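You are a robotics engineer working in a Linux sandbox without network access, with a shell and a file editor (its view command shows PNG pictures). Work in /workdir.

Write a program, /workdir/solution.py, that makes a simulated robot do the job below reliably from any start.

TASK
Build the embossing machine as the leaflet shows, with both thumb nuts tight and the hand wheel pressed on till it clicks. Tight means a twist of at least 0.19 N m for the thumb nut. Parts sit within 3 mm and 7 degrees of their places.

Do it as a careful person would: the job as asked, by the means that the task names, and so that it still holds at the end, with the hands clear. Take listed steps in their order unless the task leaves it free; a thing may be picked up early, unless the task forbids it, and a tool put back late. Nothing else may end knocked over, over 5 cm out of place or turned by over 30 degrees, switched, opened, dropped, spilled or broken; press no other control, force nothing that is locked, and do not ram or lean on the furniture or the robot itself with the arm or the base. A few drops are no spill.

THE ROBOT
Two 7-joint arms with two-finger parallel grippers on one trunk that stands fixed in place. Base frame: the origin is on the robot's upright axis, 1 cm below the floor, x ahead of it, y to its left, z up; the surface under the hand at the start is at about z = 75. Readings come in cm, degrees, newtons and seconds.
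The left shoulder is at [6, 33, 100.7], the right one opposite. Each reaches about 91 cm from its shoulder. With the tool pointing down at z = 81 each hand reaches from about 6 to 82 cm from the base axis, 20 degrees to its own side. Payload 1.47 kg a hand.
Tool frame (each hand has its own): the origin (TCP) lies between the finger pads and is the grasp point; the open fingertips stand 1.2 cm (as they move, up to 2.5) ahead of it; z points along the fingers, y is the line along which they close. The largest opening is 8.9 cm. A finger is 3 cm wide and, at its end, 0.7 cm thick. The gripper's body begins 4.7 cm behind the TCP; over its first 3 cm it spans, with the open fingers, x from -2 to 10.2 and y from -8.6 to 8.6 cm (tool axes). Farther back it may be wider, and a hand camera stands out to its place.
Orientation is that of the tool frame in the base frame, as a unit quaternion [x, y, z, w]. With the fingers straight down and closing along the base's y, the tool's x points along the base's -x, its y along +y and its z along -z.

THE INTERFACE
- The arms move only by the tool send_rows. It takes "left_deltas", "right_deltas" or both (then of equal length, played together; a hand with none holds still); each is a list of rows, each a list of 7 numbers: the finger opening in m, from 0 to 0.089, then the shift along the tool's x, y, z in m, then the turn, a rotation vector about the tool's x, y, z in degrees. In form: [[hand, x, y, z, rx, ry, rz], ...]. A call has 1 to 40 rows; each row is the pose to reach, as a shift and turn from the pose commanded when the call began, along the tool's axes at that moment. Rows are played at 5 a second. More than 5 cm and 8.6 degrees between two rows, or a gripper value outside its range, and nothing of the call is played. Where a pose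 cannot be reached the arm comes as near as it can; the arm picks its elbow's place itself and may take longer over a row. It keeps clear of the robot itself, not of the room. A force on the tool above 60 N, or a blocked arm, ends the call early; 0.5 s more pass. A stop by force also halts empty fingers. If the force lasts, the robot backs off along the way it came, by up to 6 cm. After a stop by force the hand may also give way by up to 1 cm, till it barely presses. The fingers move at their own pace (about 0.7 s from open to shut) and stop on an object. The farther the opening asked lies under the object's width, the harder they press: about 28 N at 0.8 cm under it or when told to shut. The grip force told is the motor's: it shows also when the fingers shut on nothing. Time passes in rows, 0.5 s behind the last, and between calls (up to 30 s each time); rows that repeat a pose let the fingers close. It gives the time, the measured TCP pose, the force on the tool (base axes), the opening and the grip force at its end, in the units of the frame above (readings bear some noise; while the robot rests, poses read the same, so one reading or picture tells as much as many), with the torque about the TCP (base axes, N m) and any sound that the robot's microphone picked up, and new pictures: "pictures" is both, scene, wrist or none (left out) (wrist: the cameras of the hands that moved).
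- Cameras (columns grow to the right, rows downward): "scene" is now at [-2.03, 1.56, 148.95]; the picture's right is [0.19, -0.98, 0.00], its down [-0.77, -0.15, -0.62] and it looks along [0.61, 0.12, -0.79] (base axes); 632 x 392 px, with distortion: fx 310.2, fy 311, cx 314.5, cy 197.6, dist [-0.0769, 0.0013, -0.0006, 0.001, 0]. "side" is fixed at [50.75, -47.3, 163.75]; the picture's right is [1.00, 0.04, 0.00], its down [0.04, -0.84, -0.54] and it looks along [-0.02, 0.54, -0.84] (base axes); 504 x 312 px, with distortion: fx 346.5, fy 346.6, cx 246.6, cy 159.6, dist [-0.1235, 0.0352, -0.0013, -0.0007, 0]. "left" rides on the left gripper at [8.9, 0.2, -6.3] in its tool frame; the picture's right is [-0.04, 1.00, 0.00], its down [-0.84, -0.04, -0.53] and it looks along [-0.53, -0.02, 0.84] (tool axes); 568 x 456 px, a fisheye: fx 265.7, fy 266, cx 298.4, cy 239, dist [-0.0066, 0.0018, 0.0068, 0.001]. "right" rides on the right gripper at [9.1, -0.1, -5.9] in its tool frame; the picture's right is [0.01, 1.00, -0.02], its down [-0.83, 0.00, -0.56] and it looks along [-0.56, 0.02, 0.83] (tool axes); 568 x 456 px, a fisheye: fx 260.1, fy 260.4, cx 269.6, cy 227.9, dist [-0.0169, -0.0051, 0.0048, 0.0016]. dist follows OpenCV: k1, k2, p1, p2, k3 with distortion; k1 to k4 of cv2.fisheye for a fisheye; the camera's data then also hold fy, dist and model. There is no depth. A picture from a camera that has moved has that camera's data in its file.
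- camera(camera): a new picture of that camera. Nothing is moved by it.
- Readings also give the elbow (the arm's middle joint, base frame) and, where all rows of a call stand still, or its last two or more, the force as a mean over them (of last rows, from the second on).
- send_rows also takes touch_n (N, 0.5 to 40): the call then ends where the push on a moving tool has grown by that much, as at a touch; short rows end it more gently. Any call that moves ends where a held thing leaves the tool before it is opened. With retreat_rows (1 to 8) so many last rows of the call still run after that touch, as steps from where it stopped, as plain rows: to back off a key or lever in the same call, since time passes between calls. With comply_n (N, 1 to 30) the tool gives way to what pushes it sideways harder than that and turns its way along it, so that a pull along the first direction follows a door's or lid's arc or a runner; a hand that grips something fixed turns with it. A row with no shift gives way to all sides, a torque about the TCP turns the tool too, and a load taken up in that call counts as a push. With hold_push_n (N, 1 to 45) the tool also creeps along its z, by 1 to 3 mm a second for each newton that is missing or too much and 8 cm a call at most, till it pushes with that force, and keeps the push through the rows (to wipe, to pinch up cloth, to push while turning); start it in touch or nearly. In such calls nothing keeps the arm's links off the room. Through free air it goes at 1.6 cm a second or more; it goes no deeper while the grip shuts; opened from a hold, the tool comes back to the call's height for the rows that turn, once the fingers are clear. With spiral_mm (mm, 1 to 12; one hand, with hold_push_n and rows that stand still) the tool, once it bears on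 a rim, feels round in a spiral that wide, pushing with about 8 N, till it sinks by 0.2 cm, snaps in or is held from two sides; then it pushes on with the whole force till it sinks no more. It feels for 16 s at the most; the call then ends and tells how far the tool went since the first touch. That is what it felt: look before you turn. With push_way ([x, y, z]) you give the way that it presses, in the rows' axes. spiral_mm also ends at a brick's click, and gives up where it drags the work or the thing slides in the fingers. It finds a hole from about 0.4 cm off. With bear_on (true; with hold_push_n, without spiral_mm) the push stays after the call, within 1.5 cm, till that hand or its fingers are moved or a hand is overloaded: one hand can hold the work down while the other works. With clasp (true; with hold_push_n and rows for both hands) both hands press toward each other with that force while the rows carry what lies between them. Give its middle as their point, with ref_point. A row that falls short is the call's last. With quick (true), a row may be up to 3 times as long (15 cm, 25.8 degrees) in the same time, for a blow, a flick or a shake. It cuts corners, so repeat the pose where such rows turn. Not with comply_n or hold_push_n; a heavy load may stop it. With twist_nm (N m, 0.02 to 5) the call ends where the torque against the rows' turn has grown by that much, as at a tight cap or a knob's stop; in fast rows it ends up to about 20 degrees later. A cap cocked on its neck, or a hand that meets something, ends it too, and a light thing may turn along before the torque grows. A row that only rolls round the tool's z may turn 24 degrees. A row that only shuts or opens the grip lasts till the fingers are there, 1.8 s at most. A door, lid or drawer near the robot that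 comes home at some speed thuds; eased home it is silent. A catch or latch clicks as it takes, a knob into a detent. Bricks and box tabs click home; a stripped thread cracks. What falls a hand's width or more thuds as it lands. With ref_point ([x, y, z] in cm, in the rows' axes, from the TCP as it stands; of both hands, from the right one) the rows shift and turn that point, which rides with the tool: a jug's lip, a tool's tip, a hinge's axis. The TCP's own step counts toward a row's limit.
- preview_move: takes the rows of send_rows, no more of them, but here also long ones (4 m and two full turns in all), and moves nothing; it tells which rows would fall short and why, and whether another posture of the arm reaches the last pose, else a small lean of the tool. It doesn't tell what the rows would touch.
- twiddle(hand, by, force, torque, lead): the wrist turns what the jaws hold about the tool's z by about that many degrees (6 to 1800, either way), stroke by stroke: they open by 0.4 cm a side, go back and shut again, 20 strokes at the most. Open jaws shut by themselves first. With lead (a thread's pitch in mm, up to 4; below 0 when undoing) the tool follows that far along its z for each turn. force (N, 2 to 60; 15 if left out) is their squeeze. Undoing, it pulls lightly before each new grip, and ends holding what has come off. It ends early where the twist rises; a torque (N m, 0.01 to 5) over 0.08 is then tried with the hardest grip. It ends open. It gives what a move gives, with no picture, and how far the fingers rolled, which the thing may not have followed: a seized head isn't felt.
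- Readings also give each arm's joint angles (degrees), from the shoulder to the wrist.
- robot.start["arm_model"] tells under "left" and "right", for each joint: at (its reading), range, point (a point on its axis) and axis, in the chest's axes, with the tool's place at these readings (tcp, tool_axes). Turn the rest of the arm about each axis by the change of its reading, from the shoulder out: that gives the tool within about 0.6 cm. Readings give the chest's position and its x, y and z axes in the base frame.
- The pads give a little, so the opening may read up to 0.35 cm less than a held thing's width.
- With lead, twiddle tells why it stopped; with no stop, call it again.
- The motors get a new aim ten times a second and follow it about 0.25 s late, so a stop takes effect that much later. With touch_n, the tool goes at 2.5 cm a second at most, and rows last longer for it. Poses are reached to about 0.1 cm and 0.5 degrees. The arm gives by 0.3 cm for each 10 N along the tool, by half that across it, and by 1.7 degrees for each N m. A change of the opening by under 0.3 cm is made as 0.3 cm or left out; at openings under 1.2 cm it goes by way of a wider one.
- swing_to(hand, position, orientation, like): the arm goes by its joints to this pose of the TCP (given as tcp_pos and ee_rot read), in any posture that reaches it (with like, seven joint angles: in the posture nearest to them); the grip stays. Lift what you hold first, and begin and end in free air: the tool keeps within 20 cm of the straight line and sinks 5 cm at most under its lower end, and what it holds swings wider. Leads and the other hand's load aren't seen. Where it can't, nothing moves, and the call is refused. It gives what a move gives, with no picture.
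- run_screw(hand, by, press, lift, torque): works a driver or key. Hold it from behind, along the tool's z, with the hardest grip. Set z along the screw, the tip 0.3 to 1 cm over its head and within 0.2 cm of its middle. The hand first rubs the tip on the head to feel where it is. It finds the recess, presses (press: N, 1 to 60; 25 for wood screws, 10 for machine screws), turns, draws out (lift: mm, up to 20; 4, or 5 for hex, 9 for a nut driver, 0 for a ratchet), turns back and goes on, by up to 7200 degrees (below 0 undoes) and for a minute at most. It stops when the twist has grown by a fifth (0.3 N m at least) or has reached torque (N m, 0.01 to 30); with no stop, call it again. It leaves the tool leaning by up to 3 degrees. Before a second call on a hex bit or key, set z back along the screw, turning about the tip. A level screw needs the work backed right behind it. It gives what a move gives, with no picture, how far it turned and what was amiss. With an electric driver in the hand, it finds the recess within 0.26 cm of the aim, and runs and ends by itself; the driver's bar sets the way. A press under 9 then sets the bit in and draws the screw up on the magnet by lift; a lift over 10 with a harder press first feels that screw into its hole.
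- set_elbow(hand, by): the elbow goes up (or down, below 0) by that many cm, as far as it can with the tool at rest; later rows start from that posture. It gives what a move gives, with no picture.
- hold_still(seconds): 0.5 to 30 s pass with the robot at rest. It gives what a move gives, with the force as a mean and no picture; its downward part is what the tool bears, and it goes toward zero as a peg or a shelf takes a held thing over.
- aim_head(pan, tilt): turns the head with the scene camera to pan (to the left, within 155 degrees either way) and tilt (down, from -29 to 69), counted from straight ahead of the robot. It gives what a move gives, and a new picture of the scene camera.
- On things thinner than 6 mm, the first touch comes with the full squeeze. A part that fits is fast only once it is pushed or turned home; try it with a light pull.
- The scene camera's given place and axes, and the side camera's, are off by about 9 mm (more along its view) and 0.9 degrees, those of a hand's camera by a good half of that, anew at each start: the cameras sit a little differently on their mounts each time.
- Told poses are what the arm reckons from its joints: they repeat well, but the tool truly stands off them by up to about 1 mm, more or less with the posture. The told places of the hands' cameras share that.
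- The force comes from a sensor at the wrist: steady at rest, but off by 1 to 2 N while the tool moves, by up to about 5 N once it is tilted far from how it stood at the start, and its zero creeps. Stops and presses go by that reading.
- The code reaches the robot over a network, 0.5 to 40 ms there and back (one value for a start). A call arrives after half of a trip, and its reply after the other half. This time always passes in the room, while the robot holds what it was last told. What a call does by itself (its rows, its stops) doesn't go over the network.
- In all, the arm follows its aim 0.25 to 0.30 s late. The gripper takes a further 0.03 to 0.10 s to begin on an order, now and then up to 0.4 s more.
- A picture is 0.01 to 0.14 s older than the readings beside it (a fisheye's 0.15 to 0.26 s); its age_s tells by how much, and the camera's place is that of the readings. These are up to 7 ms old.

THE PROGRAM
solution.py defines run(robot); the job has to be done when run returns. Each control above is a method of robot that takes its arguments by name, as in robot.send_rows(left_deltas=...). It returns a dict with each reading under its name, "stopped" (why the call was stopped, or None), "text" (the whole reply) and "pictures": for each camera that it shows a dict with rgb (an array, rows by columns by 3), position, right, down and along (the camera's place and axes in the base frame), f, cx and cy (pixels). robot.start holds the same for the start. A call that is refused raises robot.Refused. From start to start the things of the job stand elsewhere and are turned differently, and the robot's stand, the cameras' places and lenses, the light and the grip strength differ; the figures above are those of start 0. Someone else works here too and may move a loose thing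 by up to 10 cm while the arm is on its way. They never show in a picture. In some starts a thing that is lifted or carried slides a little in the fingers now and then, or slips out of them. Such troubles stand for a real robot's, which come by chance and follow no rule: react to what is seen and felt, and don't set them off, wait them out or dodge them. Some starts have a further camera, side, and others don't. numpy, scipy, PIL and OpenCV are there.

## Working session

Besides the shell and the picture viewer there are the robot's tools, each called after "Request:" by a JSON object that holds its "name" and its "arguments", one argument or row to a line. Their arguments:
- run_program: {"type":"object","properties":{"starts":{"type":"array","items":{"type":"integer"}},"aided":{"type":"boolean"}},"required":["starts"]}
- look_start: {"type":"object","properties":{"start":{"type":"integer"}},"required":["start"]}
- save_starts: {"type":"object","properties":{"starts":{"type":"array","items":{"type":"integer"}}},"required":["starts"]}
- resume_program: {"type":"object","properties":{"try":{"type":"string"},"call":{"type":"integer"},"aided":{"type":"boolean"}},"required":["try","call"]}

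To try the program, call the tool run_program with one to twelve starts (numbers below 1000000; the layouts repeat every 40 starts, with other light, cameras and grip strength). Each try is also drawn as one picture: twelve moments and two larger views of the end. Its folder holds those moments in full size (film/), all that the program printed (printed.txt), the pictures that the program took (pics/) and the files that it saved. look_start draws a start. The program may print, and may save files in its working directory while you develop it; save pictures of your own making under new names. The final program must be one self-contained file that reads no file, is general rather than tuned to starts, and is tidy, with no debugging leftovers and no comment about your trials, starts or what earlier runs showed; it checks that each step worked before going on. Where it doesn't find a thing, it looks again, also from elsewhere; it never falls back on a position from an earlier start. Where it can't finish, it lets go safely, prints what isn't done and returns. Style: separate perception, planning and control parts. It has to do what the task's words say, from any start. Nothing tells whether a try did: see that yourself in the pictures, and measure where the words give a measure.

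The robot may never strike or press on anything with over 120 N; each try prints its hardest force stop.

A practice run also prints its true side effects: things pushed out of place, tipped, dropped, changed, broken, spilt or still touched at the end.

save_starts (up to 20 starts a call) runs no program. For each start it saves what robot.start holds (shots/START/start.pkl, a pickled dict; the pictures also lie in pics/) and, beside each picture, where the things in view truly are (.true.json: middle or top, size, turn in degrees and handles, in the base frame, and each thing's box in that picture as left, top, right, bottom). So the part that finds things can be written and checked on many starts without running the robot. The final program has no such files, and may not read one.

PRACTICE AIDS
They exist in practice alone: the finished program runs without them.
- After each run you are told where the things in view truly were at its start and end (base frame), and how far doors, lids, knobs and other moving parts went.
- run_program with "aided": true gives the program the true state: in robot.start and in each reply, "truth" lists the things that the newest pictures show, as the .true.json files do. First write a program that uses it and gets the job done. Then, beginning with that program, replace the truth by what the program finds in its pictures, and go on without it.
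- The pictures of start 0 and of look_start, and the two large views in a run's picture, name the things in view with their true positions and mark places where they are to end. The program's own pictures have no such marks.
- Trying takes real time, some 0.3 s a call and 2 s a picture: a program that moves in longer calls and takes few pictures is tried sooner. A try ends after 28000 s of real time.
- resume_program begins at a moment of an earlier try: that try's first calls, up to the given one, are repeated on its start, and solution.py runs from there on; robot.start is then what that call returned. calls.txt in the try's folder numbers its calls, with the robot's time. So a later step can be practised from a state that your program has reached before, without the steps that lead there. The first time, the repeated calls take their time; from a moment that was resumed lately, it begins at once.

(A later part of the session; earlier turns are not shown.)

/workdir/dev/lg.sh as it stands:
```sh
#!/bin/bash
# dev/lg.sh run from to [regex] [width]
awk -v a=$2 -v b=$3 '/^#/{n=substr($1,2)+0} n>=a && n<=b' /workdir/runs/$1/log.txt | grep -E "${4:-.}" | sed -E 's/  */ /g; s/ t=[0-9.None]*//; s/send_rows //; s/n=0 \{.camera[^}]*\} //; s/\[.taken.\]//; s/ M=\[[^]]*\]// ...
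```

Request:
{"name": "run_program", "arguments": {
  "starts": [111,110,121,122,123,124,126,127,128,129,130,131],
  "aided": true
}}

```text
start 111: the program ran to its end; ended at 1467 s after 801 calls; force stops 0; side effects: none; picture: runs/057_start111/film.png
truly, at the start (base frame, cm): long roller middle [64.9, 22.2, 77.5], turned -5.0 degrees; short roller middle [71.2, 22.4, 77.5], turned -5.0 degrees; top bridge middle [79.0, 19.2, 77.5], turned -99.0 degrees; bearing block middle [60.2, -28.9, 76.5], turned 76.0 degrees; bearing block middle [47.2, -20.6, 75.9], turned -124.0 degrees; bearing block middle [49.3, -39.9, 76.5], turned 38.0 degrees; bearing block middle [57.1, -39.5, 76.5], turned -35.0 degrees; feed platform middle [65.1, -29.2, 77.4], turned 80.0 degrees; feed platform middle [66.3, -40.5, 77.2], turned -75.0 degrees; thumb nut middle [51.9, -33.9, 76.2], turned 108.0 degrees; thumb nut middle [52.5, -37.9, 76.2], turned -74.0 degrees; hand wheel middle [55.3, -27.0, 78.7], turned 86.0 degrees; embosser frame middle [63.4, -1.7, 80.6], turned -73.0 degrees; fittings board middle [58.3, -32.5, 77.4], turned -94.0 degrees; roller board middle [72.3, 22.0, 76.0], turned -95.0 degrees
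truly, at the end (base frame, cm): long roller middle [60.3, -5.6, 79.3], turned 18.0 degrees; short roller middle [60.0, -5.0, 82.2], turned 18.0 degrees; top bridge middle [60.2, -5.3, 85.8], turned -72.0 degrees; bearing block middle [61.6, -9.8, 83.6], turned -73.0 degrees; bearing block middle [61.6, -9.8, 80.8], turned -73.0 degrees; bearing block middle [58.7, -0.5, 80.8], turned 108.0 degrees; bearing block middle [58.7, -0.6, 83.6], turned 107.0 degrees; feed platform middle [55.3, -6.8, 78.6], turned -72.0 degrees; feed platform middle [65.1, -3.7, 78.6], turned -72.0 degrees; thumb nut middle [57.0, -0.8, 85.9], turned -130.0 degrees; thumb nut middle [63.3, -9.7, 85.9], turned 3.0 degrees; hand wheel middle [62.6, -13.1, 79.3], turned -163.0 degrees
The nut is tightened to 0.31 N m.
The nut is tightened to 0.35 N m.
The machine is built.

start 110: the program ran to its end; ended at 1550 s after 812 calls; force stops 0; side effects: none; picture: runs/057_start110/film.png
truly, at the start (base frame, cm): long roller middle [51.9, 18.4, 76.8], turned 171.0 degrees; short roller middle [58.9, 18.1, 76.8], turned 171.0 degrees; top bridge middle [68.0, 17.7, 76.8], turned -107.0 degrees; bearing block middle [43.0, -24.0, 75.6], turned -87.0 degrees; bearing block middle [40.5, -28.3, 75.6], turned 14.0 degrees; bearing block middle [38.9, -42.3, 75.6], turned -41.0 degrees; bearing block middle [51.0, -43.6, 75.6], turned -51.0 degrees; feed platform middle [56.9, -29.1, 76.7], turned -167.0 degrees; feed platform middle [58.1, -39.3, 76.7], turned -53.0 degrees; thumb nut middle [40.1, -38.7, 75.4], turned 12.0 degrees; thumb nut middle [49.9, -37.9, 75.4], turned 73.0 degrees; hand wheel middle [46.7, -28.0, 78.1], turned 81.0 degrees; fittings board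 middle [49.4, -34.4, 76.7], turned -99.0 degrees; embosser frame middle [57.3, -8.6, 80.2], turned -138.0 degrees; roller board middle [59.8, 17.7, 75.2], turned -99.0 degrees
truly, at the end (base frame, cm): long roller middle [56.8, -9.3, 78.8], turned 133.0 degrees; short roller middle [57.4, -8.7, 82.0], turned 133.0 degrees; top bridge middle [57.2, -9.0, 86.0], turned -137.0 degrees; bearing block middle [61.1, -5.3, 83.5], turned 43.0 degrees; bearing block middle [53.3, -12.5, 83.5], turned -137.0 degrees; feed platform middle [61.1, -13.2, 78.0], turned 44.0 degrees; feed platform middle [53.2, -4.8, 78.0], turned 43.0 degrees; thumb nut middle [60.1, -3.7, 86.1], turned 100.0 degrees; thumb nut middle [54.2, -14.2, 86.1], turned -109.0 degrees; hand wheel middle [50.5, -15.2, 78.8], turned -47.0 degrees; fittings board middle [49.4, -34.4, 76.7], turned -99.0 degrees
The nut is tightened to 0.36 N m.
The nut is tightened to 0.36 N m.
hand wheel: the left arm does not reach
The machine is built.

start 121: the program ran to its end; ended at 1645 s after 855 calls; force stops 0; side effects: none; picture: runs/057_start121/film.png
truly, at the start (base frame, cm): long roller middle [62.3, 38.9, 76.5], turned -1.0 degrees; short roller middle [68.4, 39.5, 76.5], turned -1.0 degrees; top bridge middle [77.5, 30.9, 75.9], turned 67.0 degrees; bearing block middle [66.1, -6.3, 75.5], turned -49.0 degrees; bearing block middle [67.0, -12.9, 75.5], turned 29.0 degrees; bearing block middle [65.7, -16.2, 75.5], turned 151.0 degrees; bearing block middle [68.6, -20.0, 75.5], turned -23.0 degrees; feed platform middle [81.3, -9.9, 76.4], turned 70.0 degrees; feed platform middle [77.9, -19.2, 76.4], turned -26.0 degrees; thumb nut middle [70.1, -16.8, 75.3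], turned -66.0 degrees; thumb nut middle [84.3, -16.4, 75.3], turned -97.0 degrees; hand wheel middle [72.0, -10.1, 77.6], turned 91.0 degrees; embosser frame middle [71.1, 9.0, 79.5], turned -118.0 degrees; roller board middle [69.4, 39.2, 75.1], turned -91.0 degrees; fittings board middle [75.3, -15.1, 76.4], turned -89.0 degrees
truly, at the end (base frame, cm): long roller middle [63.6, 6.0, 78.3], turned 8.0 degrees; short roller middle [63.6, 6.7, 81.0], turned 8.0 degrees; top bridge middle [63.6, 6.4, 84.6], turned -83.0 degrees; bearing block middle [63.0, 11.2, 79.7], turned 97.0 degrees; bearing block middle [64.2, 1.8, 82.4], turned -82.0 degrees; bearing block middle [63.0, 11.2, 82.4], turned 98.0 degrees; bearing block middle [64.2, 1.8, 79.7], turned -82.0 degrees; feed platform middle [58.6, 5.7, 77.5], turned -82.0 degrees; feed platform middle [68.6, 7.1, 77.5], turned -83.0 degrees; thumb nut middle [61.4, 11.2, 84.7], turned -125.0 degrees; thumb nut middle [65.9, 1.6, 84.7], turned -113.0 degrees; hand wheel middle [64.6, -1.6, 78.3], turned 10.0 degrees
The nut is tightened to 0.33 N m.
The nut is tightened to 0.33 N m.
The machine is built.

start 122: the program ran to its end; ended at 1499 s after 792 calls; force stops 0; side effects: none; picture: runs/057_start122/film.png
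truly, at the start (base frame, cm): long roller middle [54.4, 11.5, 77.1], turned 165.0 degrees; short roller middle [61.0, 10.5, 77.1], turned 165.0 degrees; top bridge middle [68.3, 1.4, 76.6], turned 74.0 degrees; bearing block middle [49.3, -32.6, 76.0], turned -147.0 degrees; bearing block middle [42.5, -33.0, 76.0], turned -79.0 degrees; bearing block middle [52.1, -50.3, 76.0], turned -118.0 degrees; bearing block middle [47.6, -51.1, 76.0], turned -87.0 degrees; feed platform middle [57.3, -37.4, 77.0], turned -90.0 degrees; feed platform middle [58.7, -49.3, 77.0], turned 82.0 degrees; thumb nut middle [53.0, -45.8, 75.7], turned 130.0 degrees; thumb nut middle [44.9, -48.6, 75.7], turned -13.0 degrees; hand wheel middle [48.1, -37.2, 78.3], turned 86.0 degrees; embosser frame middle [56.6, -12.8, 80.3], turned -122.0 degrees; fittings board middle [51.2, -43.0, 77.0], turned -94.0 degrees; roller board middle [61.8, 10.0, 75.5], turned -105.0 degrees
truly, at the end (base frame, cm): long roller middle [56.2, -13.1, 79.0], turned 148.0 degrees; short roller middle [56.7, -12.5, 82.0], turned 148.0 degrees; top bridge middle [56.5, -12.7, 85.8], turned -122.0 degrees; bearing block middle [53.8, -17.0, 80.5], turned -122.0 degrees; bearing block middle [59.2, -8.3, 80.5], turned 58.0 degrees; bearing block middle [59.2, -8.3, 83.5], turned 58.0 degrees; bearing block middle [53.8, -17.0, 83.5], turned -122.0 degrees; feed platform middle [61.1, -15.5, 78.2], turned -122.0 degrees; feed platform middle [51.9, -9.8, 78.2], turned -121.0 degrees; thumb nut middle [55.1, -18.2, 85.9], turned -104.0 degrees; thumb nut middle [57.9, -7.2, 85.9], turned -154.0 degrees; hand wheel middle [51.8, -20.1, 79.0], turned -32.0 degrees; fittings board middle [51.2, -43.0,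 77.0], turned -94.0 degrees
lower bearing block at the gear end: the part has shifted too far in the fingers
The nut is tightened to 0.34 N m.
The nut is tightened to 0.32 N m.
The machine is built.

start 123: the program ran to its end; ended at 1792 s after 911 calls; force stops 0; side effects: none; picture: runs/057_start123/film.png
truly, at the start (base frame, cm): long roller middle [57.2, 30.5, 77.2], turned -176.0 degrees; short roller middle [64.1, 31.8, 77.2], turned -176.0 degrees; top bridge middle [71.3, 30.7, 77.2], turned -89.0 degrees; bearing block middle [59.2, -12.1, 76.0], turned -14.0 degrees; bearing block middle [60.8, -19.4, 76.0], turned 62.0 degrees; bearing block middle [62.0, -25.8, 76.0], turned -121.0 degrees; bearing block middle [56.3, -28.9, 76.0], turned -123.0 degrees; feed platform middle [75.6, -16.8, 77.1], turned 170.0 degrees; feed platform middle [79.0, -27.9, 77.1], turned -65.0 degrees; thumb nut middle [70.1, -25.0, 75.7], turned 144.0 degrees; thumb nut middle [65.5, -30.9, 75.7], turned 176.0 degrees; hand wheel middle [65.5, -15.9, 78.5], turned 81.0 degrees; roller board middle [65.1, 31.5, 75.5], turned -86.0 degrees; fittings board middle [68.3, -22.4, 77.1], turned -99.0 degrees; embosser frame middle [73.3, 7.0, 80.7], turned -104.0 degrees
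truly, at the end (base frame, cm): long roller middle [59.4, 3.6, 79.3], turned 165.0 degrees; short roller middle [59.6, 4.4, 82.4], turned 165.0 degrees; top bridge middle [59.6, 4.0, 86.6], turned 76.0 degrees; bearing block middle [60.9, 9.5, 80.8], turned 75.0 degrees; bearing block middle [60.9, 9.5, 84.0], turned 75.0 degrees; bearing block middle [58.1, -1.1, 80.8], turned -106.0 degrees; bearing block middle [58.2, -1.1, 84.0], turned -105.0 degrees; feed platform middle [65.1, 2.6, 78.4], turned -105.0 degrees; feed platform middle [53.8, 5.6, 78.4], turned -104.0 degrees; thumb nut middle [59.8, -2.0, 86.7], turned 120.0 degrees; thumb nut middle [59.2, 10.2, 86.7], turned 100.0 degrees; hand wheel middle [57.1, -4.9, 79.3], turned -15.0 degrees
lower bearing block at the gear end: the part has shifted too far in the fingers
lower bearing block at the wheel end: the right arm did not arrive: stopped in row 6 (right hand): the held thing left the tool; the commanded pose is now the measured one
The nut is tightened to 0.41 N m.
The nut is tightened to 0.33 N m.
The machine is built.

start 124: the program ran to its end; ended at 1815 s after 924 calls; force stops 0; side effects: none; picture: runs/057_start124/film.png
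truly, at the start (base frame, cm): long roller middle [51.7, 30.6, 77.5], turned 177.0 degrees; short roller middle [58.5, 31.0, 77.5], turned 177.0 degrees; top bridge middle [67.0, 31.3, 77.4], turned -109.0 degrees; bearing block middle [47.9, -17.0, 76.3], turned 64.0 degrees; bearing block middle [60.4, -23.2, 76.3], turned 26.0 degrees; bearing block middle [52.3, -31.8, 76.3], turned -157.0 degrees; bearing block middle [59.3, -28.7, 76.3], turned 174.0 degrees; feed platform middle [61.8, -14.6, 77.1], turned 114.0 degrees; feed platform middle [67.9, -26.6, 77.4], turned -38.0 degrees; thumb nut middle [55.3, -25.8, 76.1], turned 175.0 degrees; thumb nut middle [56.5, -32.0, 76.1], turned -175.0 degrees; hand wheel middle [52.9, -20.0, 78.7], turned 100.0 degrees; embosser frame middle [56.6, 3.5, 80.8], turned -43.0 degrees; fittings board middle [57.5, -24.9, 77.4], turned -80.0 degrees
truly, at the end (base frame, cm): long roller middle [55.1, 1.9, 79.5], turned -152.0 degrees; short roller middle [54.7, 2.6, 82.5], turned -152.0 degrees; top bridge middle [55.0, 2.3, 86.4], turned -62.0 degrees; bearing block middle [57.3, -2.3, 84.0], turned -63.0 degrees; bearing block middle [52.4, 7.0, 81.0], turned 118.0 degrees; bearing block middle [52.4, 7.0, 84.0], turned 118.0 degrees; bearing block middle [57.3, -2.3, 81.0], turned -63.0 degrees; feed platform middle [49.9, -0.3, 78.6], turned 118.0 degrees; feed platform middle [59.8, 4.9, 78.6], turned 117.0 degrees; thumb nut middle [59.0, -1.8, 86.5], turned 58.0 degrees; thumb nut middle [50.7, 6.4, 86.5], turned 82.0 degrees; hand wheel middle [59.0, -5.5, 79.5], turned -153.0 degrees
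upper bearing block at the gear end: the part is not seen in the fingers
upper bearing block at the gear end: the part slipped out of the fingers
upper bearing block at the wheel end: the fingers met something on their way to the block
The nut is tightened to 0.35 N m.
The nut is tightened to 0.34 N m.
The machine is built.

start 126: the program ran to its end; ended at 1627 s after 883 calls; force stops 0; side effects: none; picture: runs/057_start126/film.png
truly, at the start (base frame, cm): long roller middle [45.6, 22.8, 77.2], turned 21.0 degrees; short roller middle [51.2, 25.7, 77.2], turned 21.0 degrees; top bridge middle [57.6, 31.0, 77.2], turned -71.0 degrees; bearing block middle [52.3, -12.6, 76.1], turned 144.0 degrees; bearing block middle [52.2, -20.1, 76.1], turned -98.0 degrees; bearing block middle [55.1, -21.3, 76.1], turned 52.0 degrees; bearing block middle [55.3, -29.4, 76.1], turned 165.0 degrees; feed platform middle [66.5, -9.0, 76.8], turned 72.0 degrees; feed platform middle [67.1, -23.6, 77.1], turned -10.0 degrees; thumb nut middle [58.4, -22.1, 75.9], turned 99.0 degrees; thumb nut middle [59.4, -26.8, 75.9], turned -68.0 degrees; hand wheel middle [57.4, -14.4, 78.4], turned 100.0 degrees; embosser frame middle [60.8, 5.7, 80.3], turned -56.0 degrees; roller board middle [52.4, 25.9, 75.7], turned -69.0 degrees; fittings board middle [61.8, -18.9, 77.1], turned -78.0 degrees
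truly, at the end (base frame, cm): long roller middle [52.2, 5.4, 79.1], turned 23.0 degrees; short roller middle [51.9, 6.0, 81.9], turned 23.0 degrees; top bridge middle [52.1, 5.7, 85.6], turned -67.0 degrees; bearing block middle [53.9, 1.3, 83.3], turned -69.0 degrees; bearing block middle [50.1, 10.3, 80.5], turned 113.0 degrees; bearing block middle [53.9, 1.4, 80.5], turned -68.0 degrees; bearing block middle [50.1, 10.3, 83.3], turned 113.0 degrees; feed platform middle [47.2, 3.7, 78.3], turned 113.0 degrees; feed platform middle [56.9, 7.8, 78.3], turned 113.0 degrees; thumb nut middle [55.6, 1.6, 85.7], turned -174.0 degrees; thumb nut middle [48.5, 9.9, 85.7], turned 63.0 degrees; hand wheel middle [55.3, -1.9, 79.1], turned 24.0 degrees
lower bearing block at the gear end: the part is not seen in the fingers
lower bearing block at the gear end: the block is not where it was
The nut is tightened to 0.33 N m.
The nut is tightened to 0.35 N m.
The machine is built.

start 127: the program ran to its end; ended at 1482 s after 821 calls; force stops 0; side effects: none; picture: runs/057_start127/film.png
truly, at the start (base frame, cm): long roller middle [50.4, 41.2, 75.6], turned -30.0 degrees; short roller middle [56.1, 38.7, 75.6], turned -30.0 degrees; top bridge middle [58.1, 29.9, 75.1], turned 55.0 degrees; bearing block middle [48.8, -6.2, 74.0], turned -21.0 degrees; bearing block middle [58.6, -7.9, 74.5], turned 78.0 degrees; bearing block middle [52.9, -22.1, 74.5], turned -88.0 degrees; bearing block middle [58.0, -15.8, 74.5], turned 96.0 degrees; feed platform middle [62.8, -11.2, 75.5], turned -56.0 degrees; feed platform middle [69.1, -23.4, 75.2], turned 64.0 degrees; thumb nut middle [60.5, -21.6, 74.3], turned -18.0 degrees; thumb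 nut middle [56.7, -25.6, 74.3], turned 58.0 degrees; hand wheel middle [53.1, -12.1, 76.7], turned 109.0 degrees; fittings board middle [58.0, -16.0, 75.5], turned -71.0 degrees; embosser frame middle [54.4, 13.7, 78.6], turned -118.0 degrees; roller board middle [56.9, 38.0, 74.1], turned -120.0 degrees
truly, at the end (base frame, cm): long roller middle [52.2, 11.4, 77.4], turned -29.0 degrees; short roller middle [52.6, 12.0, 80.2], turned -28.0 degrees; top bridge middle [52.5, 11.8, 83.8], turned 62.0 degrees; bearing block middle [54.8, 16.1, 78.8], turned 62.0 degrees; bearing block middle [50.2, 7.6, 81.6], turned -118.0 degrees; bearing block middle [54.7, 16.1, 81.6], turned 62.0 degrees; bearing block middle [50.2, 7.7, 78.8], turned -119.0 degrees; feed platform middle [57.0, 9.4, 76.6], turned -118.0 degrees; feed platform middle [47.9, 14.2, 76.6], turned 62.0 degrees; thumb nut middle [51.4, 6.5, 83.9], turned -111.0 degrees; thumb nut middle [53.4, 17.1, 83.9], turned 162.0 degrees; hand wheel middle [48.5, 4.6, 77.4], turned -28.0 degrees
lower bearing block at the wheel end: the fingers missed the block
lower bearing block at the wheel end: the block is not where it was
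The nut is tightened to 0.32 N m.
The nut is tightened to 0.32 N m.
The machine is built.

start 128: the program ran to its end; ended at 1654 s after 883 calls; force stops 0; side effects: none; picture: runs/057_start128/film.png
truly, at the start (base frame, cm): long roller middle [59.2, 32.7, 77.1], turned 11.0 degrees; short roller middle [65.2, 34.5, 77.1], turned 11.0 degrees; top bridge middle [72.2, 33.2, 77.0], turned -73.0 degrees; bearing block middle [60.2, -16.3, 75.4], turned 120.0 degrees; bearing block middle [66.5, -10.7, 76.0], turned -37.0 degrees; bearing block middle [69.0, -23.0, 76.0], turned 109.0 degrees; bearing block middle [69.9, -26.7, 76.0], turned 143.0 degrees; feed platform middle [75.8, -7.4, 76.7], turned -27.0 degrees; feed platform middle [82.4, -16.8, 77.0], turned -120.0 degrees; thumb nut middle [70.9, -20.0, 75.8], turned -138.0 degrees; thumb nut middle [76.5, -26.3, 75.8], turned -81.0 degrees; hand wheel middle [70.0, -14.4, 78.2], turned 113.0 degrees; embosser frame middle [67.2, 5.2, 80.2], turned -59.0 degrees; roller board middle [66.4, 34.5, 75.6], turned -79.0 degrees
truly, at the end (base frame, cm): long roller middle [62.1, 2.7, 78.9], turned -35.0 degrees; short roller middle [62.4, 3.3, 81.7], turned -35.0 degrees; top bridge middle [62.3, 3.0, 85.4], turned 55.0 degrees; bearing block middle [59.5, -1.0, 83.2], turned -124.0 degrees; bearing block middle [65.2, 7.2, 83.2], turned 55.0 degrees; bearing block middle [59.6, -0.9, 80.3], turned -125.0 degrees; bearing block middle [65.2, 7.2, 80.3], turned 55.0 degrees; feed platform middle [66.6, 0.1, 78.1], turned 56.0 degrees; feed platform middle [58.0, 6.1, 78.1], turned -125.0 degrees; thumb nut middle [64.0, 8.3, 85.5], turned -99.0 degrees; thumb nut middle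 [60.7, -2.2, 85.5], turned -126.0 degrees; hand wheel middle [57.6, -3.7, 78.9], turned -35.0 degrees
upper bearing block at the wheel end: the block is not where it was
top bridge: the part slipped out of the fingers
The nut is tightened to 0.32 N m.
The nut is tightened to 0.33 N m.
The machine is built.

start 129: the program ran to its end; ended at 1588 s after 838 calls; force stops 0; side effects: none; picture: runs/057_start129/film.png
truly, at the start (base frame, cm): long roller middle [50.2, 30.9, 76.4], turned -135.0 degrees; short roller middle [54.5, 36.4, 76.4], turned -135.0 degrees; top bridge middle [61.9, 40.5, 76.4], turned -34.0 degrees; bearing block middle [55.7, -9.6, 75.2], turned -10.0 degrees; bearing block middle [64.2, -15.4, 75.2], turned 163.0 degrees; bearing block middle [62.6, -25.6, 75.2], turned -72.0 degrees; bearing block middle [52.5, -25.9, 75.2], turned 150.0 degrees; feed platform middle [69.8, -12.4, 76.3], turned -75.0 degrees; feed platform middle [69.4, -23.7, 76.3], turned 140.0 degrees; thumb nut middle [58.4, -18.2, 75.0], turned 7.0 degrees; thumb nut middle [59.3, -23.2, 75.0], turned -82.0 degrees; hand wheel middle [61.6, -11.3, 77.6], turned 82.0 degrees; embosser frame middle [64.4, 8.2, 79.8], turned -58.0 degrees; fittings board middle [64.4, -17.6, 76.3], turned -98.0 degrees; roller board middle [55.3, 36.8, 74.8], turned -45.0 degrees
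truly, at the end (base frame, cm): long roller middle [53.6, 9.8, 78.4], turned -156.0 degrees; short roller middle [53.3, 10.5, 81.5], turned -156.0 degrees; top bridge middle [53.5, 10.1, 85.5], turned 114.0 degrees; bearing block middle [51.2, 15.2, 80.0], turned 115.0 degrees; bearing block middle [55.5, 5.4, 83.1], turned -67.0 degrees; bearing block middle [51.2, 15.1, 83.1], turned 114.0 degrees; bearing block middle [55.6, 5.4, 80.0], turned -66.0 degrees; feed platform middle [48.2, 7.9, 77.6], turned 114.0 degrees; feed platform middle [58.6, 12.5, 77.6], turned 114.0 degrees; thumb nut middle [57.4, 5.7, 85.6], turned 137.0 degrees; thumb nut middle [49.5, 14.7, 85.6], turned -83.0 degrees; hand wheel middle [57.2, 1.9, 78.4], turned -157.0 degrees; roller board middle [55.3, 36.8, 74.8], turned -45.0 degrees
The nut is tightened to 0.36 N m.
The nut is tightened to 0.35 N m.
The machine is built.

start 130: the program ran to its end; ended at 1696 s after 858 calls; force stops 0; side effects: none; picture: runs/057_start130/film.png
truly, at the start (base frame, cm): long roller middle [60.3, 34.3, 77.0], turned 179.0 degrees; short roller middle [67.2, 35.0, 77.0], turned 179.0 degrees; top bridge middle [75.3, 36.3, 76.9], turned -96.0 degrees; bearing block middle [68.3, -8.1, 75.8], turned 141.0 degrees; bearing block middle [67.3, -17.9, 75.8], turned -64.0 degrees; bearing block middle [69.6, -22.1, 75.8], turned -150.0 degrees; bearing block middle [68.2, -26.6, 75.8], turned 130.0 degrees; feed platform middle [79.8, -9.4, 76.9], turned -70.0 degrees; feed platform middle [84.0, -21.0, 76.9], turned 42.0 degrees; thumb nut middle [74.3, -23.0, 75.6], turned -140.0 degrees; thumb nut middle [79.7, -17.2, 75.6], turned -120.0 degrees; hand wheel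 middle [72.9, -12.0, 78.2], turned 99.0 degrees; roller board middle [68.1, 34.7, 75.3], turned -91.0 degrees; embosser frame middle [72.5, 10.4, 80.4], turned -78.0 degrees; fittings board middle [77.5, -17.2, 76.9], turned -81.0 degrees
truly, at the end (base frame, cm): long roller middle [66.1, 9.9, 79.0], turned 156.0 degrees; short roller middle [66.4, 10.5, 82.1], turned 156.0 degrees; top bridge middle [66.3, 10.2, 86.2], turned 66.0 degrees; bearing block middle [64.1, 5.3, 83.7], turned -114.0 degrees; bearing block middle [68.5, 15.3, 80.6], turned 66.0 degrees; bearing block middle [68.5, 15.3, 83.7], turned 67.0 degrees; bearing block middle [64.2, 5.4, 80.6], turned -114.0 degrees; feed platform middle [71.6, 8.0, 78.2], turned -114.0 degrees; feed platform middle [61.0, 12.6, 78.2], turned 66.0 degrees; thumb nut middle [66.9, 16.3, 86.3], turned -38.0 degrees; thumb nut middle [65.7, 4.3, 86.3], turned -155.0 degrees; hand wheel middle [62.6, 1.9, 79.0], turned -18.0 degrees
The nut is tightened to 0.33 N m.
The nut is tightened to 0.33 N m.
The machine is built.

start 131: the program ran to its end; ended at 1535 s after 820 calls; force stops 0; side effects: none; picture: runs/057_start131/film.png
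truly, at the start (base frame, cm): long roller middle [65.6, 27.6, 76.1], turned 166.0 degrees; short roller middle [72.5, 26.7, 76.1], turned 166.0 degrees; top bridge middle [77.3, 21.1, 76.0], turned -99.0 degrees; bearing block middle [63.2, -18.2, 74.9], turned 69.0 degrees; bearing block middle [73.9, -24.7, 74.9], turned -165.0 degrees; bearing block middle [73.5, -28.7, 74.9], turned -132.0 degrees; bearing block middle [66.1, -31.8, 74.9], turned 0.0 degrees; feed platform middle [81.2, -16.6, 76.0], turned 77.0 degrees; feed platform middle [82.7, -29.7, 76.0], turned 101.0 degrees; thumb nut middle [70.0, -26.6, 74.7], turned 95.0 degrees; thumb nut middle [70.5, -31.9, 74.7], turned -87.0 degrees; hand wheel middle [70.1, -18.1, 77.4], turned 95.0 degrees; embosser frame middle [71.5, 3.3, 79.5], turned -101.0 degrees; roller board middle [73.3, 26.2, 74.5], turned -104.0 degrees
truly, at the end (base frame, cm): long roller middle [67.3, 1.8, 78.1], turned 166.0 degrees; short roller middle [67.5, 2.5, 81.2], turned 166.0 degrees; top bridge middle [67.4, 2.2, 85.3], turned -104.0 degrees; bearing block middle [68.8, 7.5, 79.7], turned 76.0 degrees; bearing block middle [68.8, 7.6, 82.8], turned 77.0 degrees; bearing block middle [66.2, -2.9, 82.8], turned -104.0 degrees; bearing block middle [66.2, -2.9, 79.7], turned -104.0 degrees; feed platform middle [61.9, 3.7, 77.3], turned 76.0 degrees; feed platform middle [73.0, 1.0, 77.3], turned -104.0 degrees; thumb nut middle [67.1, 8.3, 85.4], turned -57.0 degrees; thumb nut middle [67.9, -3.7, 85.4], turned -151.0 degrees; hand wheel middle [65.2, -6.6, 78.1], turned 165.0 degrees
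The nut is tightened to 0.35 N m.
The nut is tightened to 0.33 N m.
The machine is built.
```

```bash
cd /workdir; for r in runs/057*; do grep -HE "touch_n': (28|14)" $r/log.txt | sed -E 's/  */ /g; s/runs.057_start//; s/.log.txt//; s/ q=\[[^]]*\]//; s/send_rows//; s/ t=[0-9.]*//; s/touch_n//; s/: the force on the tool changed by as much as was asked.*/ touch/' | cut -c1-190; done; n=$(grep "===== hand wheel call" runs/057_start110/log.txt | head -1 | awk '{print $(NF-2)}'); dev/lg.sh 057_start110 $n 812 ">>|touch_n': (28|14)" 160 | grep -vE "squeeze|tight way"
```

```text
110:#61  right n=13 {'': 28.0} p=[52.55, -12.16, 85.17] F=[-5.0, -4.3, 2.4] M=[0.41, 0.21, -0.38] w=1.01/28.5 ["stopped in row 10 (right hand) touch
110:#670  right n=13 {'': 28.0} p=[57.02, -9.04, 88.51] F=[14.86, -0.09, -11.6] M=[0.14, -0.78, -0.18] w=1.47/28.2 
110:#671  right n=5 {'': 14.0} p=[56.73, -8.98, 88.72] F=[20.26, 0.99, -9.31] M=[0.29, -1.3, -0.34] w=1.5/27.7 
110:#687  right n=13 {'': 28.0} p=[56.95, -8.73, 88.57] F=[14.92, -5.06, -7.72] M=[-0.44, -0.4, 0.27] w=1.47/28.0 
110:#688  right n=6 {'': 14.0} p=[56.69, -8.26, 88.81] F=[17.43, -8.37, -2.05] M=[-0.75, -0.34, 0.47] w=1.57/27.8 
110:#738  right n=13 {'': 28.0} p=[57.54, -8.65, 88.44] F=[-0.2, -6.9, -3.0] M=[0.69, -0.25, 0.05] w=1.47/27.9 ["stopped in row 10 (right hand) touch
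110:#754  right n=13 {'': 28.0} p=[57.55, -8.69, 88.51] F=[-2.2, -7.0, -2.7] M=[0.67, -0.28, 0.14] w=1.47/28.0 ["stopped in row 10 (right hand) touch
111:#60  right n=13 {'': 28.0} p=[60.13, -9.88, 85.02] F=[2.64, 1.98, -0.2] M=[-0.08, 0.09, -0.23] w=0.77/28.1 
111:#61  right n=3 {'': 14.0} p=[60.07, -9.99, 85.23] F=[0.81, 1.23, -3.64] M=[-0.15, -0.15, -0.09] w=0.77/27.7 
121:#62  left n=23 {'': 28.0} p=[61.03, -0.0, 83.89] F=[3.51, 1.5, 0.11] M=[0.02, -0.11, -0.23] w=0.76/27.9 
121:#63  left n=3 {'': 14.0} p=[60.79, -0.22, 83.91] F=[2.08, 1.6, -1.09] M=[0.06, -0.2, -0.13] w=0.76/27.0 
121:#780  left n=13 {'': 28.0} p=[63.21, 6.43, 86.75] F=[-1.09, -0.75, -10.52] M=[0.11, -0.08, -0.03] w=1.31/27.7 
121:#781  left n=3 {'': 14.0} p=[63.26, 6.44, 86.75] F=[-0.9, -0.42, -10.67] M=[0.07, -0.12, -0.07] w=1.31/27.9 
123:#58  left n=40 {'': 28.0} p=[56.22, -1.08, 85.56] F=[3.7, 0.3, -0.3] M=[-0.06, -0.23, -0.2] w=0.89/28.0 
123:#59  left n=3 {'': 28.0} p=[55.65, -1.37, 85.54] F=[3.12, 1.51, -2.45] M=[0.09, 0.1, -0.22] w=0.89/27.6 
123:#60  left n=3 {'': 14.0} p=[55.64, -1.37, 85.54] F=[2.49, 1.49, -3.6] M=[0.08, 0.04, -0.11] w=0.89/27.9 
123:#850  left n=13 {'': 28.0} p=[59.53, 4.01, 88.75] F=[-1.37, -0.25, -16.17] M=[0.01, 0.08, 0.04] w=1.52/28.1 
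123:#851  left n=3 {'': 14.0} p=[59.52, 4.02, 88.75] F=[-0.07, -0.34, -16.34] M=[0.14, 0.07, 0.18] w=1.52/28.4 
124:#61  left n=13 {'': 28.0} p=[52.94, 7.92, 85.66] F=[1.57, 1.04, 0.5] M=[0.08, 0.0, 0.23] w=0.84/28.0 
124:#62  left n=3 {'': 14.0} p=[52.91, 7.91, 85.66] F=[2.51, 0.9, 0.35] M=[0.14, -0.11, 0.17] w=0.84/28.2 
126:#769  left n=23 {'': 28.0} p=[51.96, 5.68, 87.78] F=[-0.42, 0.27, -12.1] M=[0.28, 0.12, -0.04] w=1.37/28.3 
126:#770  left n=3 {'': 14.0} p=[52.04, 5.69, 87.8] F=[-2.06, 0.05, -12.3] M=[-0.34, -0.17, -0.05] w=1.37/28.0 
127:#58  left n=13 {'': 28.0} p=[49.43, 7.83, 83.3] F=[3.65, 4.33, 0.03] M=[0.11, -0.09, -0.01] w=0.75/27.7 
127:#59  left n=4 {'': 14.0} p=[49.18, 7.56, 83.33] F=[3.61, 4.56, 0.25] M=[0.11, -0.03, -0.05] w=0.75/28.1 
128:#60  left n=23 {'': 28.0} p=[58.83, 9.46, 84.71] F=[2.68, 1.29, 0.2] M=[0.05, -0.1, 0.25] w=0.76/27.5 
128:#61  left n=3 {'': 14.0} p=[58.46, 9.16, 84.74] F=[1.14, 1.66, -2.4] M=[0.13, -0.07, 0.13] w=0.76/27.8 
128:#747  left n=33 {'': 28.0} p=[61.24, 2.7, 87.8] F=[-0.59, -0.06, -12.71] M=[-0.16, 0.0, 0.1] w=1.36/28.3 
128:#748  left n=3 {'': 14.0} p=[61.29, 2.81, 87.78] F=[-1.54, -0.11, -11.51] M=[0.03, -0.19, -0.04] w=1.36/27.9 
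128:#827  left n=13 {'': 28.0} p=[62.21, 2.95, 87.62] F=[-3.32, 0.09, -9.77] M=[-0.19, -0.07, -0.04] w=1.36/28.1 
128:#828  left n=3 {'': 14.0} p=[62.35, 3.05, 87.66] F=[-2.7, 0.51, -10.14] M=[0.14, -0.22, -0.04] w=1.36/28.4 
129:#63  left n=29 {'': 28.0} p=[52.41, 13.14, 84.82] F=[6.31, 1.29, 0.35] M=[0.02, 0.01, 0.56] w=1.24/28.2 
129:#64  left n=4 {'': 14.0} p=[52.27, 13.01, 84.79] F=[5.19, 2.4, 2.29] M=[-0.06, 0.21, 0.53] w=1.2/28.0 
129:#765  left n=13 {'': 28.0} p=[53.17, 9.67, 87.74] F=[0.83, -5.73, -6.31] M=[0.38, 0.31, 0.09] w=1.48/27.9 
129:#766  left n=5 {'': 14.0} p=[53.46, 10.2, 87.72] F=[-2.15, -3.47, -4.85] M=[0.0, 0.11, 0.1] w=1.48/28.1 
130:#61  left n=33 {'': 28.0} p=[62.05, 10.88, 85.15] F=[4.6, 5.94, 0.47] M=[0.23, -0.15, 0.45] w=0.84/27.9 
130:#62  left n=5 {'': 14.0} p=[61.64, 10.27, 85.18] F=[4.38, 6.29, 0.12] M=[0.05, -0.18, 0.44] w=0.88/28.0 
130:#678  left n=33 {'': 28.0} p=[62.43, 9.35, 88.42] F=[-0.73, -1.95, -14.41] M=[0.43, -0.05, 0.14] w=1.52/27.4 
130:#679  left n=3 {'': 14.0} p=[62.37, 9.44, 88.46] F=[0.04, -2.9, -14.95] M=[0.22, -0.2, 0.08] w=1.52/28.2 
130:#797  left n=23 {'': 28.0} p=[66.26, 10.25, 88.36] F=[-2.75, -2.86, -9.76] M=[0.0, -0.23, -0.09] w=1.52/27.9 
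130:#798  left n=3 {'': 14.0} p=[66.29, 10.29, 88.38] F=[-3.24, -3.91, -9.41] M=[0.21, -0.12, -0.22] w=1.52/27.8 
131:#63  right n=23 {'': 28.0} p=[60.71, -7.17, 84.09] F=[3.39, 1.16, -0.11] M=[0.06, 0.19, -0.16] w=0.83/28.6 
131:#64  right n=4 {'': 14.0} p=[60.68, -7.33, 84.22] F=[0.28, 0.4, -7.3] M=[-0.23, -0.02, 0.04] w=0.83/27.6 
131:#665  left n=23 {'': 28.0} p=[64.88, 2.14, 87.54] F=[-1.18, -0.8, -12.7] M=[0.03, 0.06, 0.21] w=1.48/28.1 
131:#666  left n=3 {'': 14.0} p=[65.07, 2.12, 87.53] F=[-2.2, 0.83, -12.37] M=[-0.07, -0.07, 0.11] w=1.48/27.8 
131:#748  left n=23 {'': 28.0} p=[67.19, 2.12, 87.55] F=[-0.3, 0.74, -8.41] M=[0.02, -0.15, -0.46] w=1.51/27.9 
131:#749  left n=3 {'': 14.0} p=[67.2, 2.1, 87.55] F=[-0.52, 0.57, -6.62] M=[0.02, -0.02, -0.45] w=1.51/27.3 
>> frame 0.38 [ 0.01 0.02 -0.01 0. 0. 0.3 ] e [ 0.03 -0.02 -0.07] yaw -0.5 tilt 0
>> frame moved? 0.4 [ 0. 0.04 -0. 0. 0. 0.47] e [ 0.03 -0.03 -0.07] yaw -0.6 tilt 0
>> sits 0.81 [-0.08 -0.04 0.09] [ 0.33 0.4 -0.08] e [-0.06 0.02 0.15] yaw -0.5 tilt 0
>> ===== hand wheel call 660 cpu 111
>> frame 0.72 [-0.08 -0.05 0. 0. 0. -0.23] e [ 0.1 0.03 -0.07] yaw -0.2 tilt 0
>> relief 0.6000000000000001 [ 3.96 -0.7 -8.29]
#670 right n=13 {'touch_n': 28.0} p=[57.02, -9.04, 88.51] F=[14.86, -0.09, -11.6] w=1.47/28.2 q=[31, 21, -6, 103, 2, 54, -20] 
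#671 right n=5 {'touch_n': 14.0} p=[56.73, -8.98, 88.72] F=[20.26, 0.99, -9.31] w=1.5/27.7 q=[31, 20, -6, 104, 3, 53, -21] 
>> frame 0.71 [ 0.05 0.31 -0. 0. 0. -0.71] e [ 0.07 -0.07 -0.1 ] yaw -0.7 tilt 0
>> frame 0.64 [-0.03 -0.04 -0. 0. 0. -0.24] e [ 0.11 -0.03 -0.1 ] yaw -0.4 tilt 0
>> relief 0.6000000000000001 [ 8.02 2.25 -10.2 ]
#687 right n=13 {'touch_n': 28.0} p=[56.95, -8.73, 88.57] F=[14.92, -5.06, -7.72] w=1.47/28.0 q=[33, 22, -8, 102, 2, 56, -19] 
#688 right n=6 {'touch_n': 14.0} p=[56.69, -8.26, 88.81] F=[17.43, -8.37, -2.05] w=1.57/27.8 q=[33, 22, -8, 101, 3, 57, -19] 
>> frame 0.68 [ 0.12 0.66 -0. 0. 0. 0.39] e [ 0.1 -0.06 -0.1 ] yaw 0.0 tilt 0
>> sight wheel 0.72 [ 0.04 0.01 0. 0. -0. -0.05] e [ 0.07 0.09 -0. ] yaw -0.0 tilt 94
>> sight wheel 0.71 [-0. 0.02 -0. -0.01 0. 0.3 ] e [ 0.08 0.08 -0. ] yaw -0.3 tilt 94
>> weight wheel 0.68
>> load 0.71 [ 0.14 -0. -0.02 0. 0. -0.01] e [-0.02 -0.05 -0.03] yaw -19.9 tilt 91
>> frame 0.62 [ 0.08 0.16 -0. 0. 0. -1.46] e [ 0.02 -0.22 -0.1 ] yaw 1.5 tilt 0
>> load 0.73 [-0. 0.01 -0.01 -0. 0.02 -0. ] e [-0.01 -0.05 -0.01] yaw -18.5 tilt 91
>> frame 0.71 [ 0. 0.01 -0.01 0. 0. -0.24] e [ 0.03 -0.23 -0.09] yaw 1.7 tilt 0
>> ===== hand wheel hover call 714 cpu 116
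>> TROUBLE the left arm does not reach
>> ===== hand wheel call 714 cpu 116
>> load 0.81 [ 0.01 0.02 -0. -0. 0. -0. ] e [ 0.02 -0.07 0.05] yaw 1.4 tilt 52
>> frame 0.69 [-0.06 -0.17 -0. 0. 0. 1.47] e [ 0.09 -0.06 -0.09] yaw 0.2 tilt 0
>> sits 0.18 [-0.04 -0.09 0.08] [-0.18 2.37 0.02] e [ 4.4 -4.15 -2.6 ] yaw -33.8 tilt 50
>> frame 0.71 [-0.04 -0.04 -0. 0. 0. -0.04] e [ 0.12 -0.02 -0.09] yaw 0.3 tilt 0
>> relief 0.6000000000000001 [ 6.69 0.09 -10.14]
#738 right n=13 {'touch_n': 28.0} p=[57.54, -8.65, 88.44] F=[-0.2, -6.9, -3.0] w=1.47/27.9 q=[26, 25, 0, 97, -2, 60, -17] ["stopped in row 10 (right hand) touch
>> frame 0.71 [-0.11 -0.13 -0. 0. 0. 0.64] e [ 0.02 -0.03 -0.1 ] yaw 0.0 tilt 0
>> frame 0.69 [-0.08 -0.03 -0. 0. 0. -0.27] e [ 0.09 0. -0.1 ] yaw 0.3 tilt 0
>> relief 0.6000000000000001 [ 6.34 -0.02 -10.16]
#754 right n=13 {'touch_n': 28.0} p=[57.55, -8.69, 88.51] F=[-2.2, -7.0, -2.7] w=1.47/28.0 q=[25, 25, 1, 97, -2, 60, -16] ["stopped in row 10 (right hand) touch
>> frame 0.71 [-0.08 -0.1 -0. 0. 0. 0.32] e [ 0.04 0.02 -0.1 ] yaw -0.5 tilt 0
>> sight wheel 0.8 [-0.21 -0.35 -0.07 5.77 -1.26 -5.67] e [-0.02 0.06 0.12] yaw 17.7 tilt 50
>> sight wheel 0.72 [ 0.01 0. -0.01 0. 0. 0. ] e [-0.01 0.06 0.12] yaw 17.7 tilt 50
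>> weight wheel 0.49
>> load 0.77 [ 0.01 -0.01 0.01 0. 0.01 -0.01] e [ 0.06 -0.07 0.02] yaw 9.5 tilt 90
>> frame 0.78 [-0.01 -0.02 -0. 0. 0. -0.29] e [ 0.05 0.04 -0.1 ] yaw -0.2 tilt 0
>> load 0.81 [-0.04 -0.02 0.04 0. 0.01 -0.01] e [ 0.15 -0.02 -0.07] yaw 13.0 tilt 90
>> frame 0.75 [-0. 0.02 -0. 0. 0. -0.09] e [ 0.06 0.02 -0.1 ] yaw -0.1 tilt 0
>> ===== hand wheel hover call 782 cpu 125
>> slide on (0, 0) [ 0.15 0.05 -0.08]
>> frame 0.76 [ 0.02 -0.03 -0. 0. 0. 0.08] e [ 0.04 0.05 -0.1 ] yaw -0.2 tilt 0
>> sits 0.4 [-0.08 0.02 -0.05] [-0.26 2.32 -0.14] e [-0.05 -0.02 -0.11] yaw -0.2 tilt 90
>> ===== built call 810 cpu 125
```

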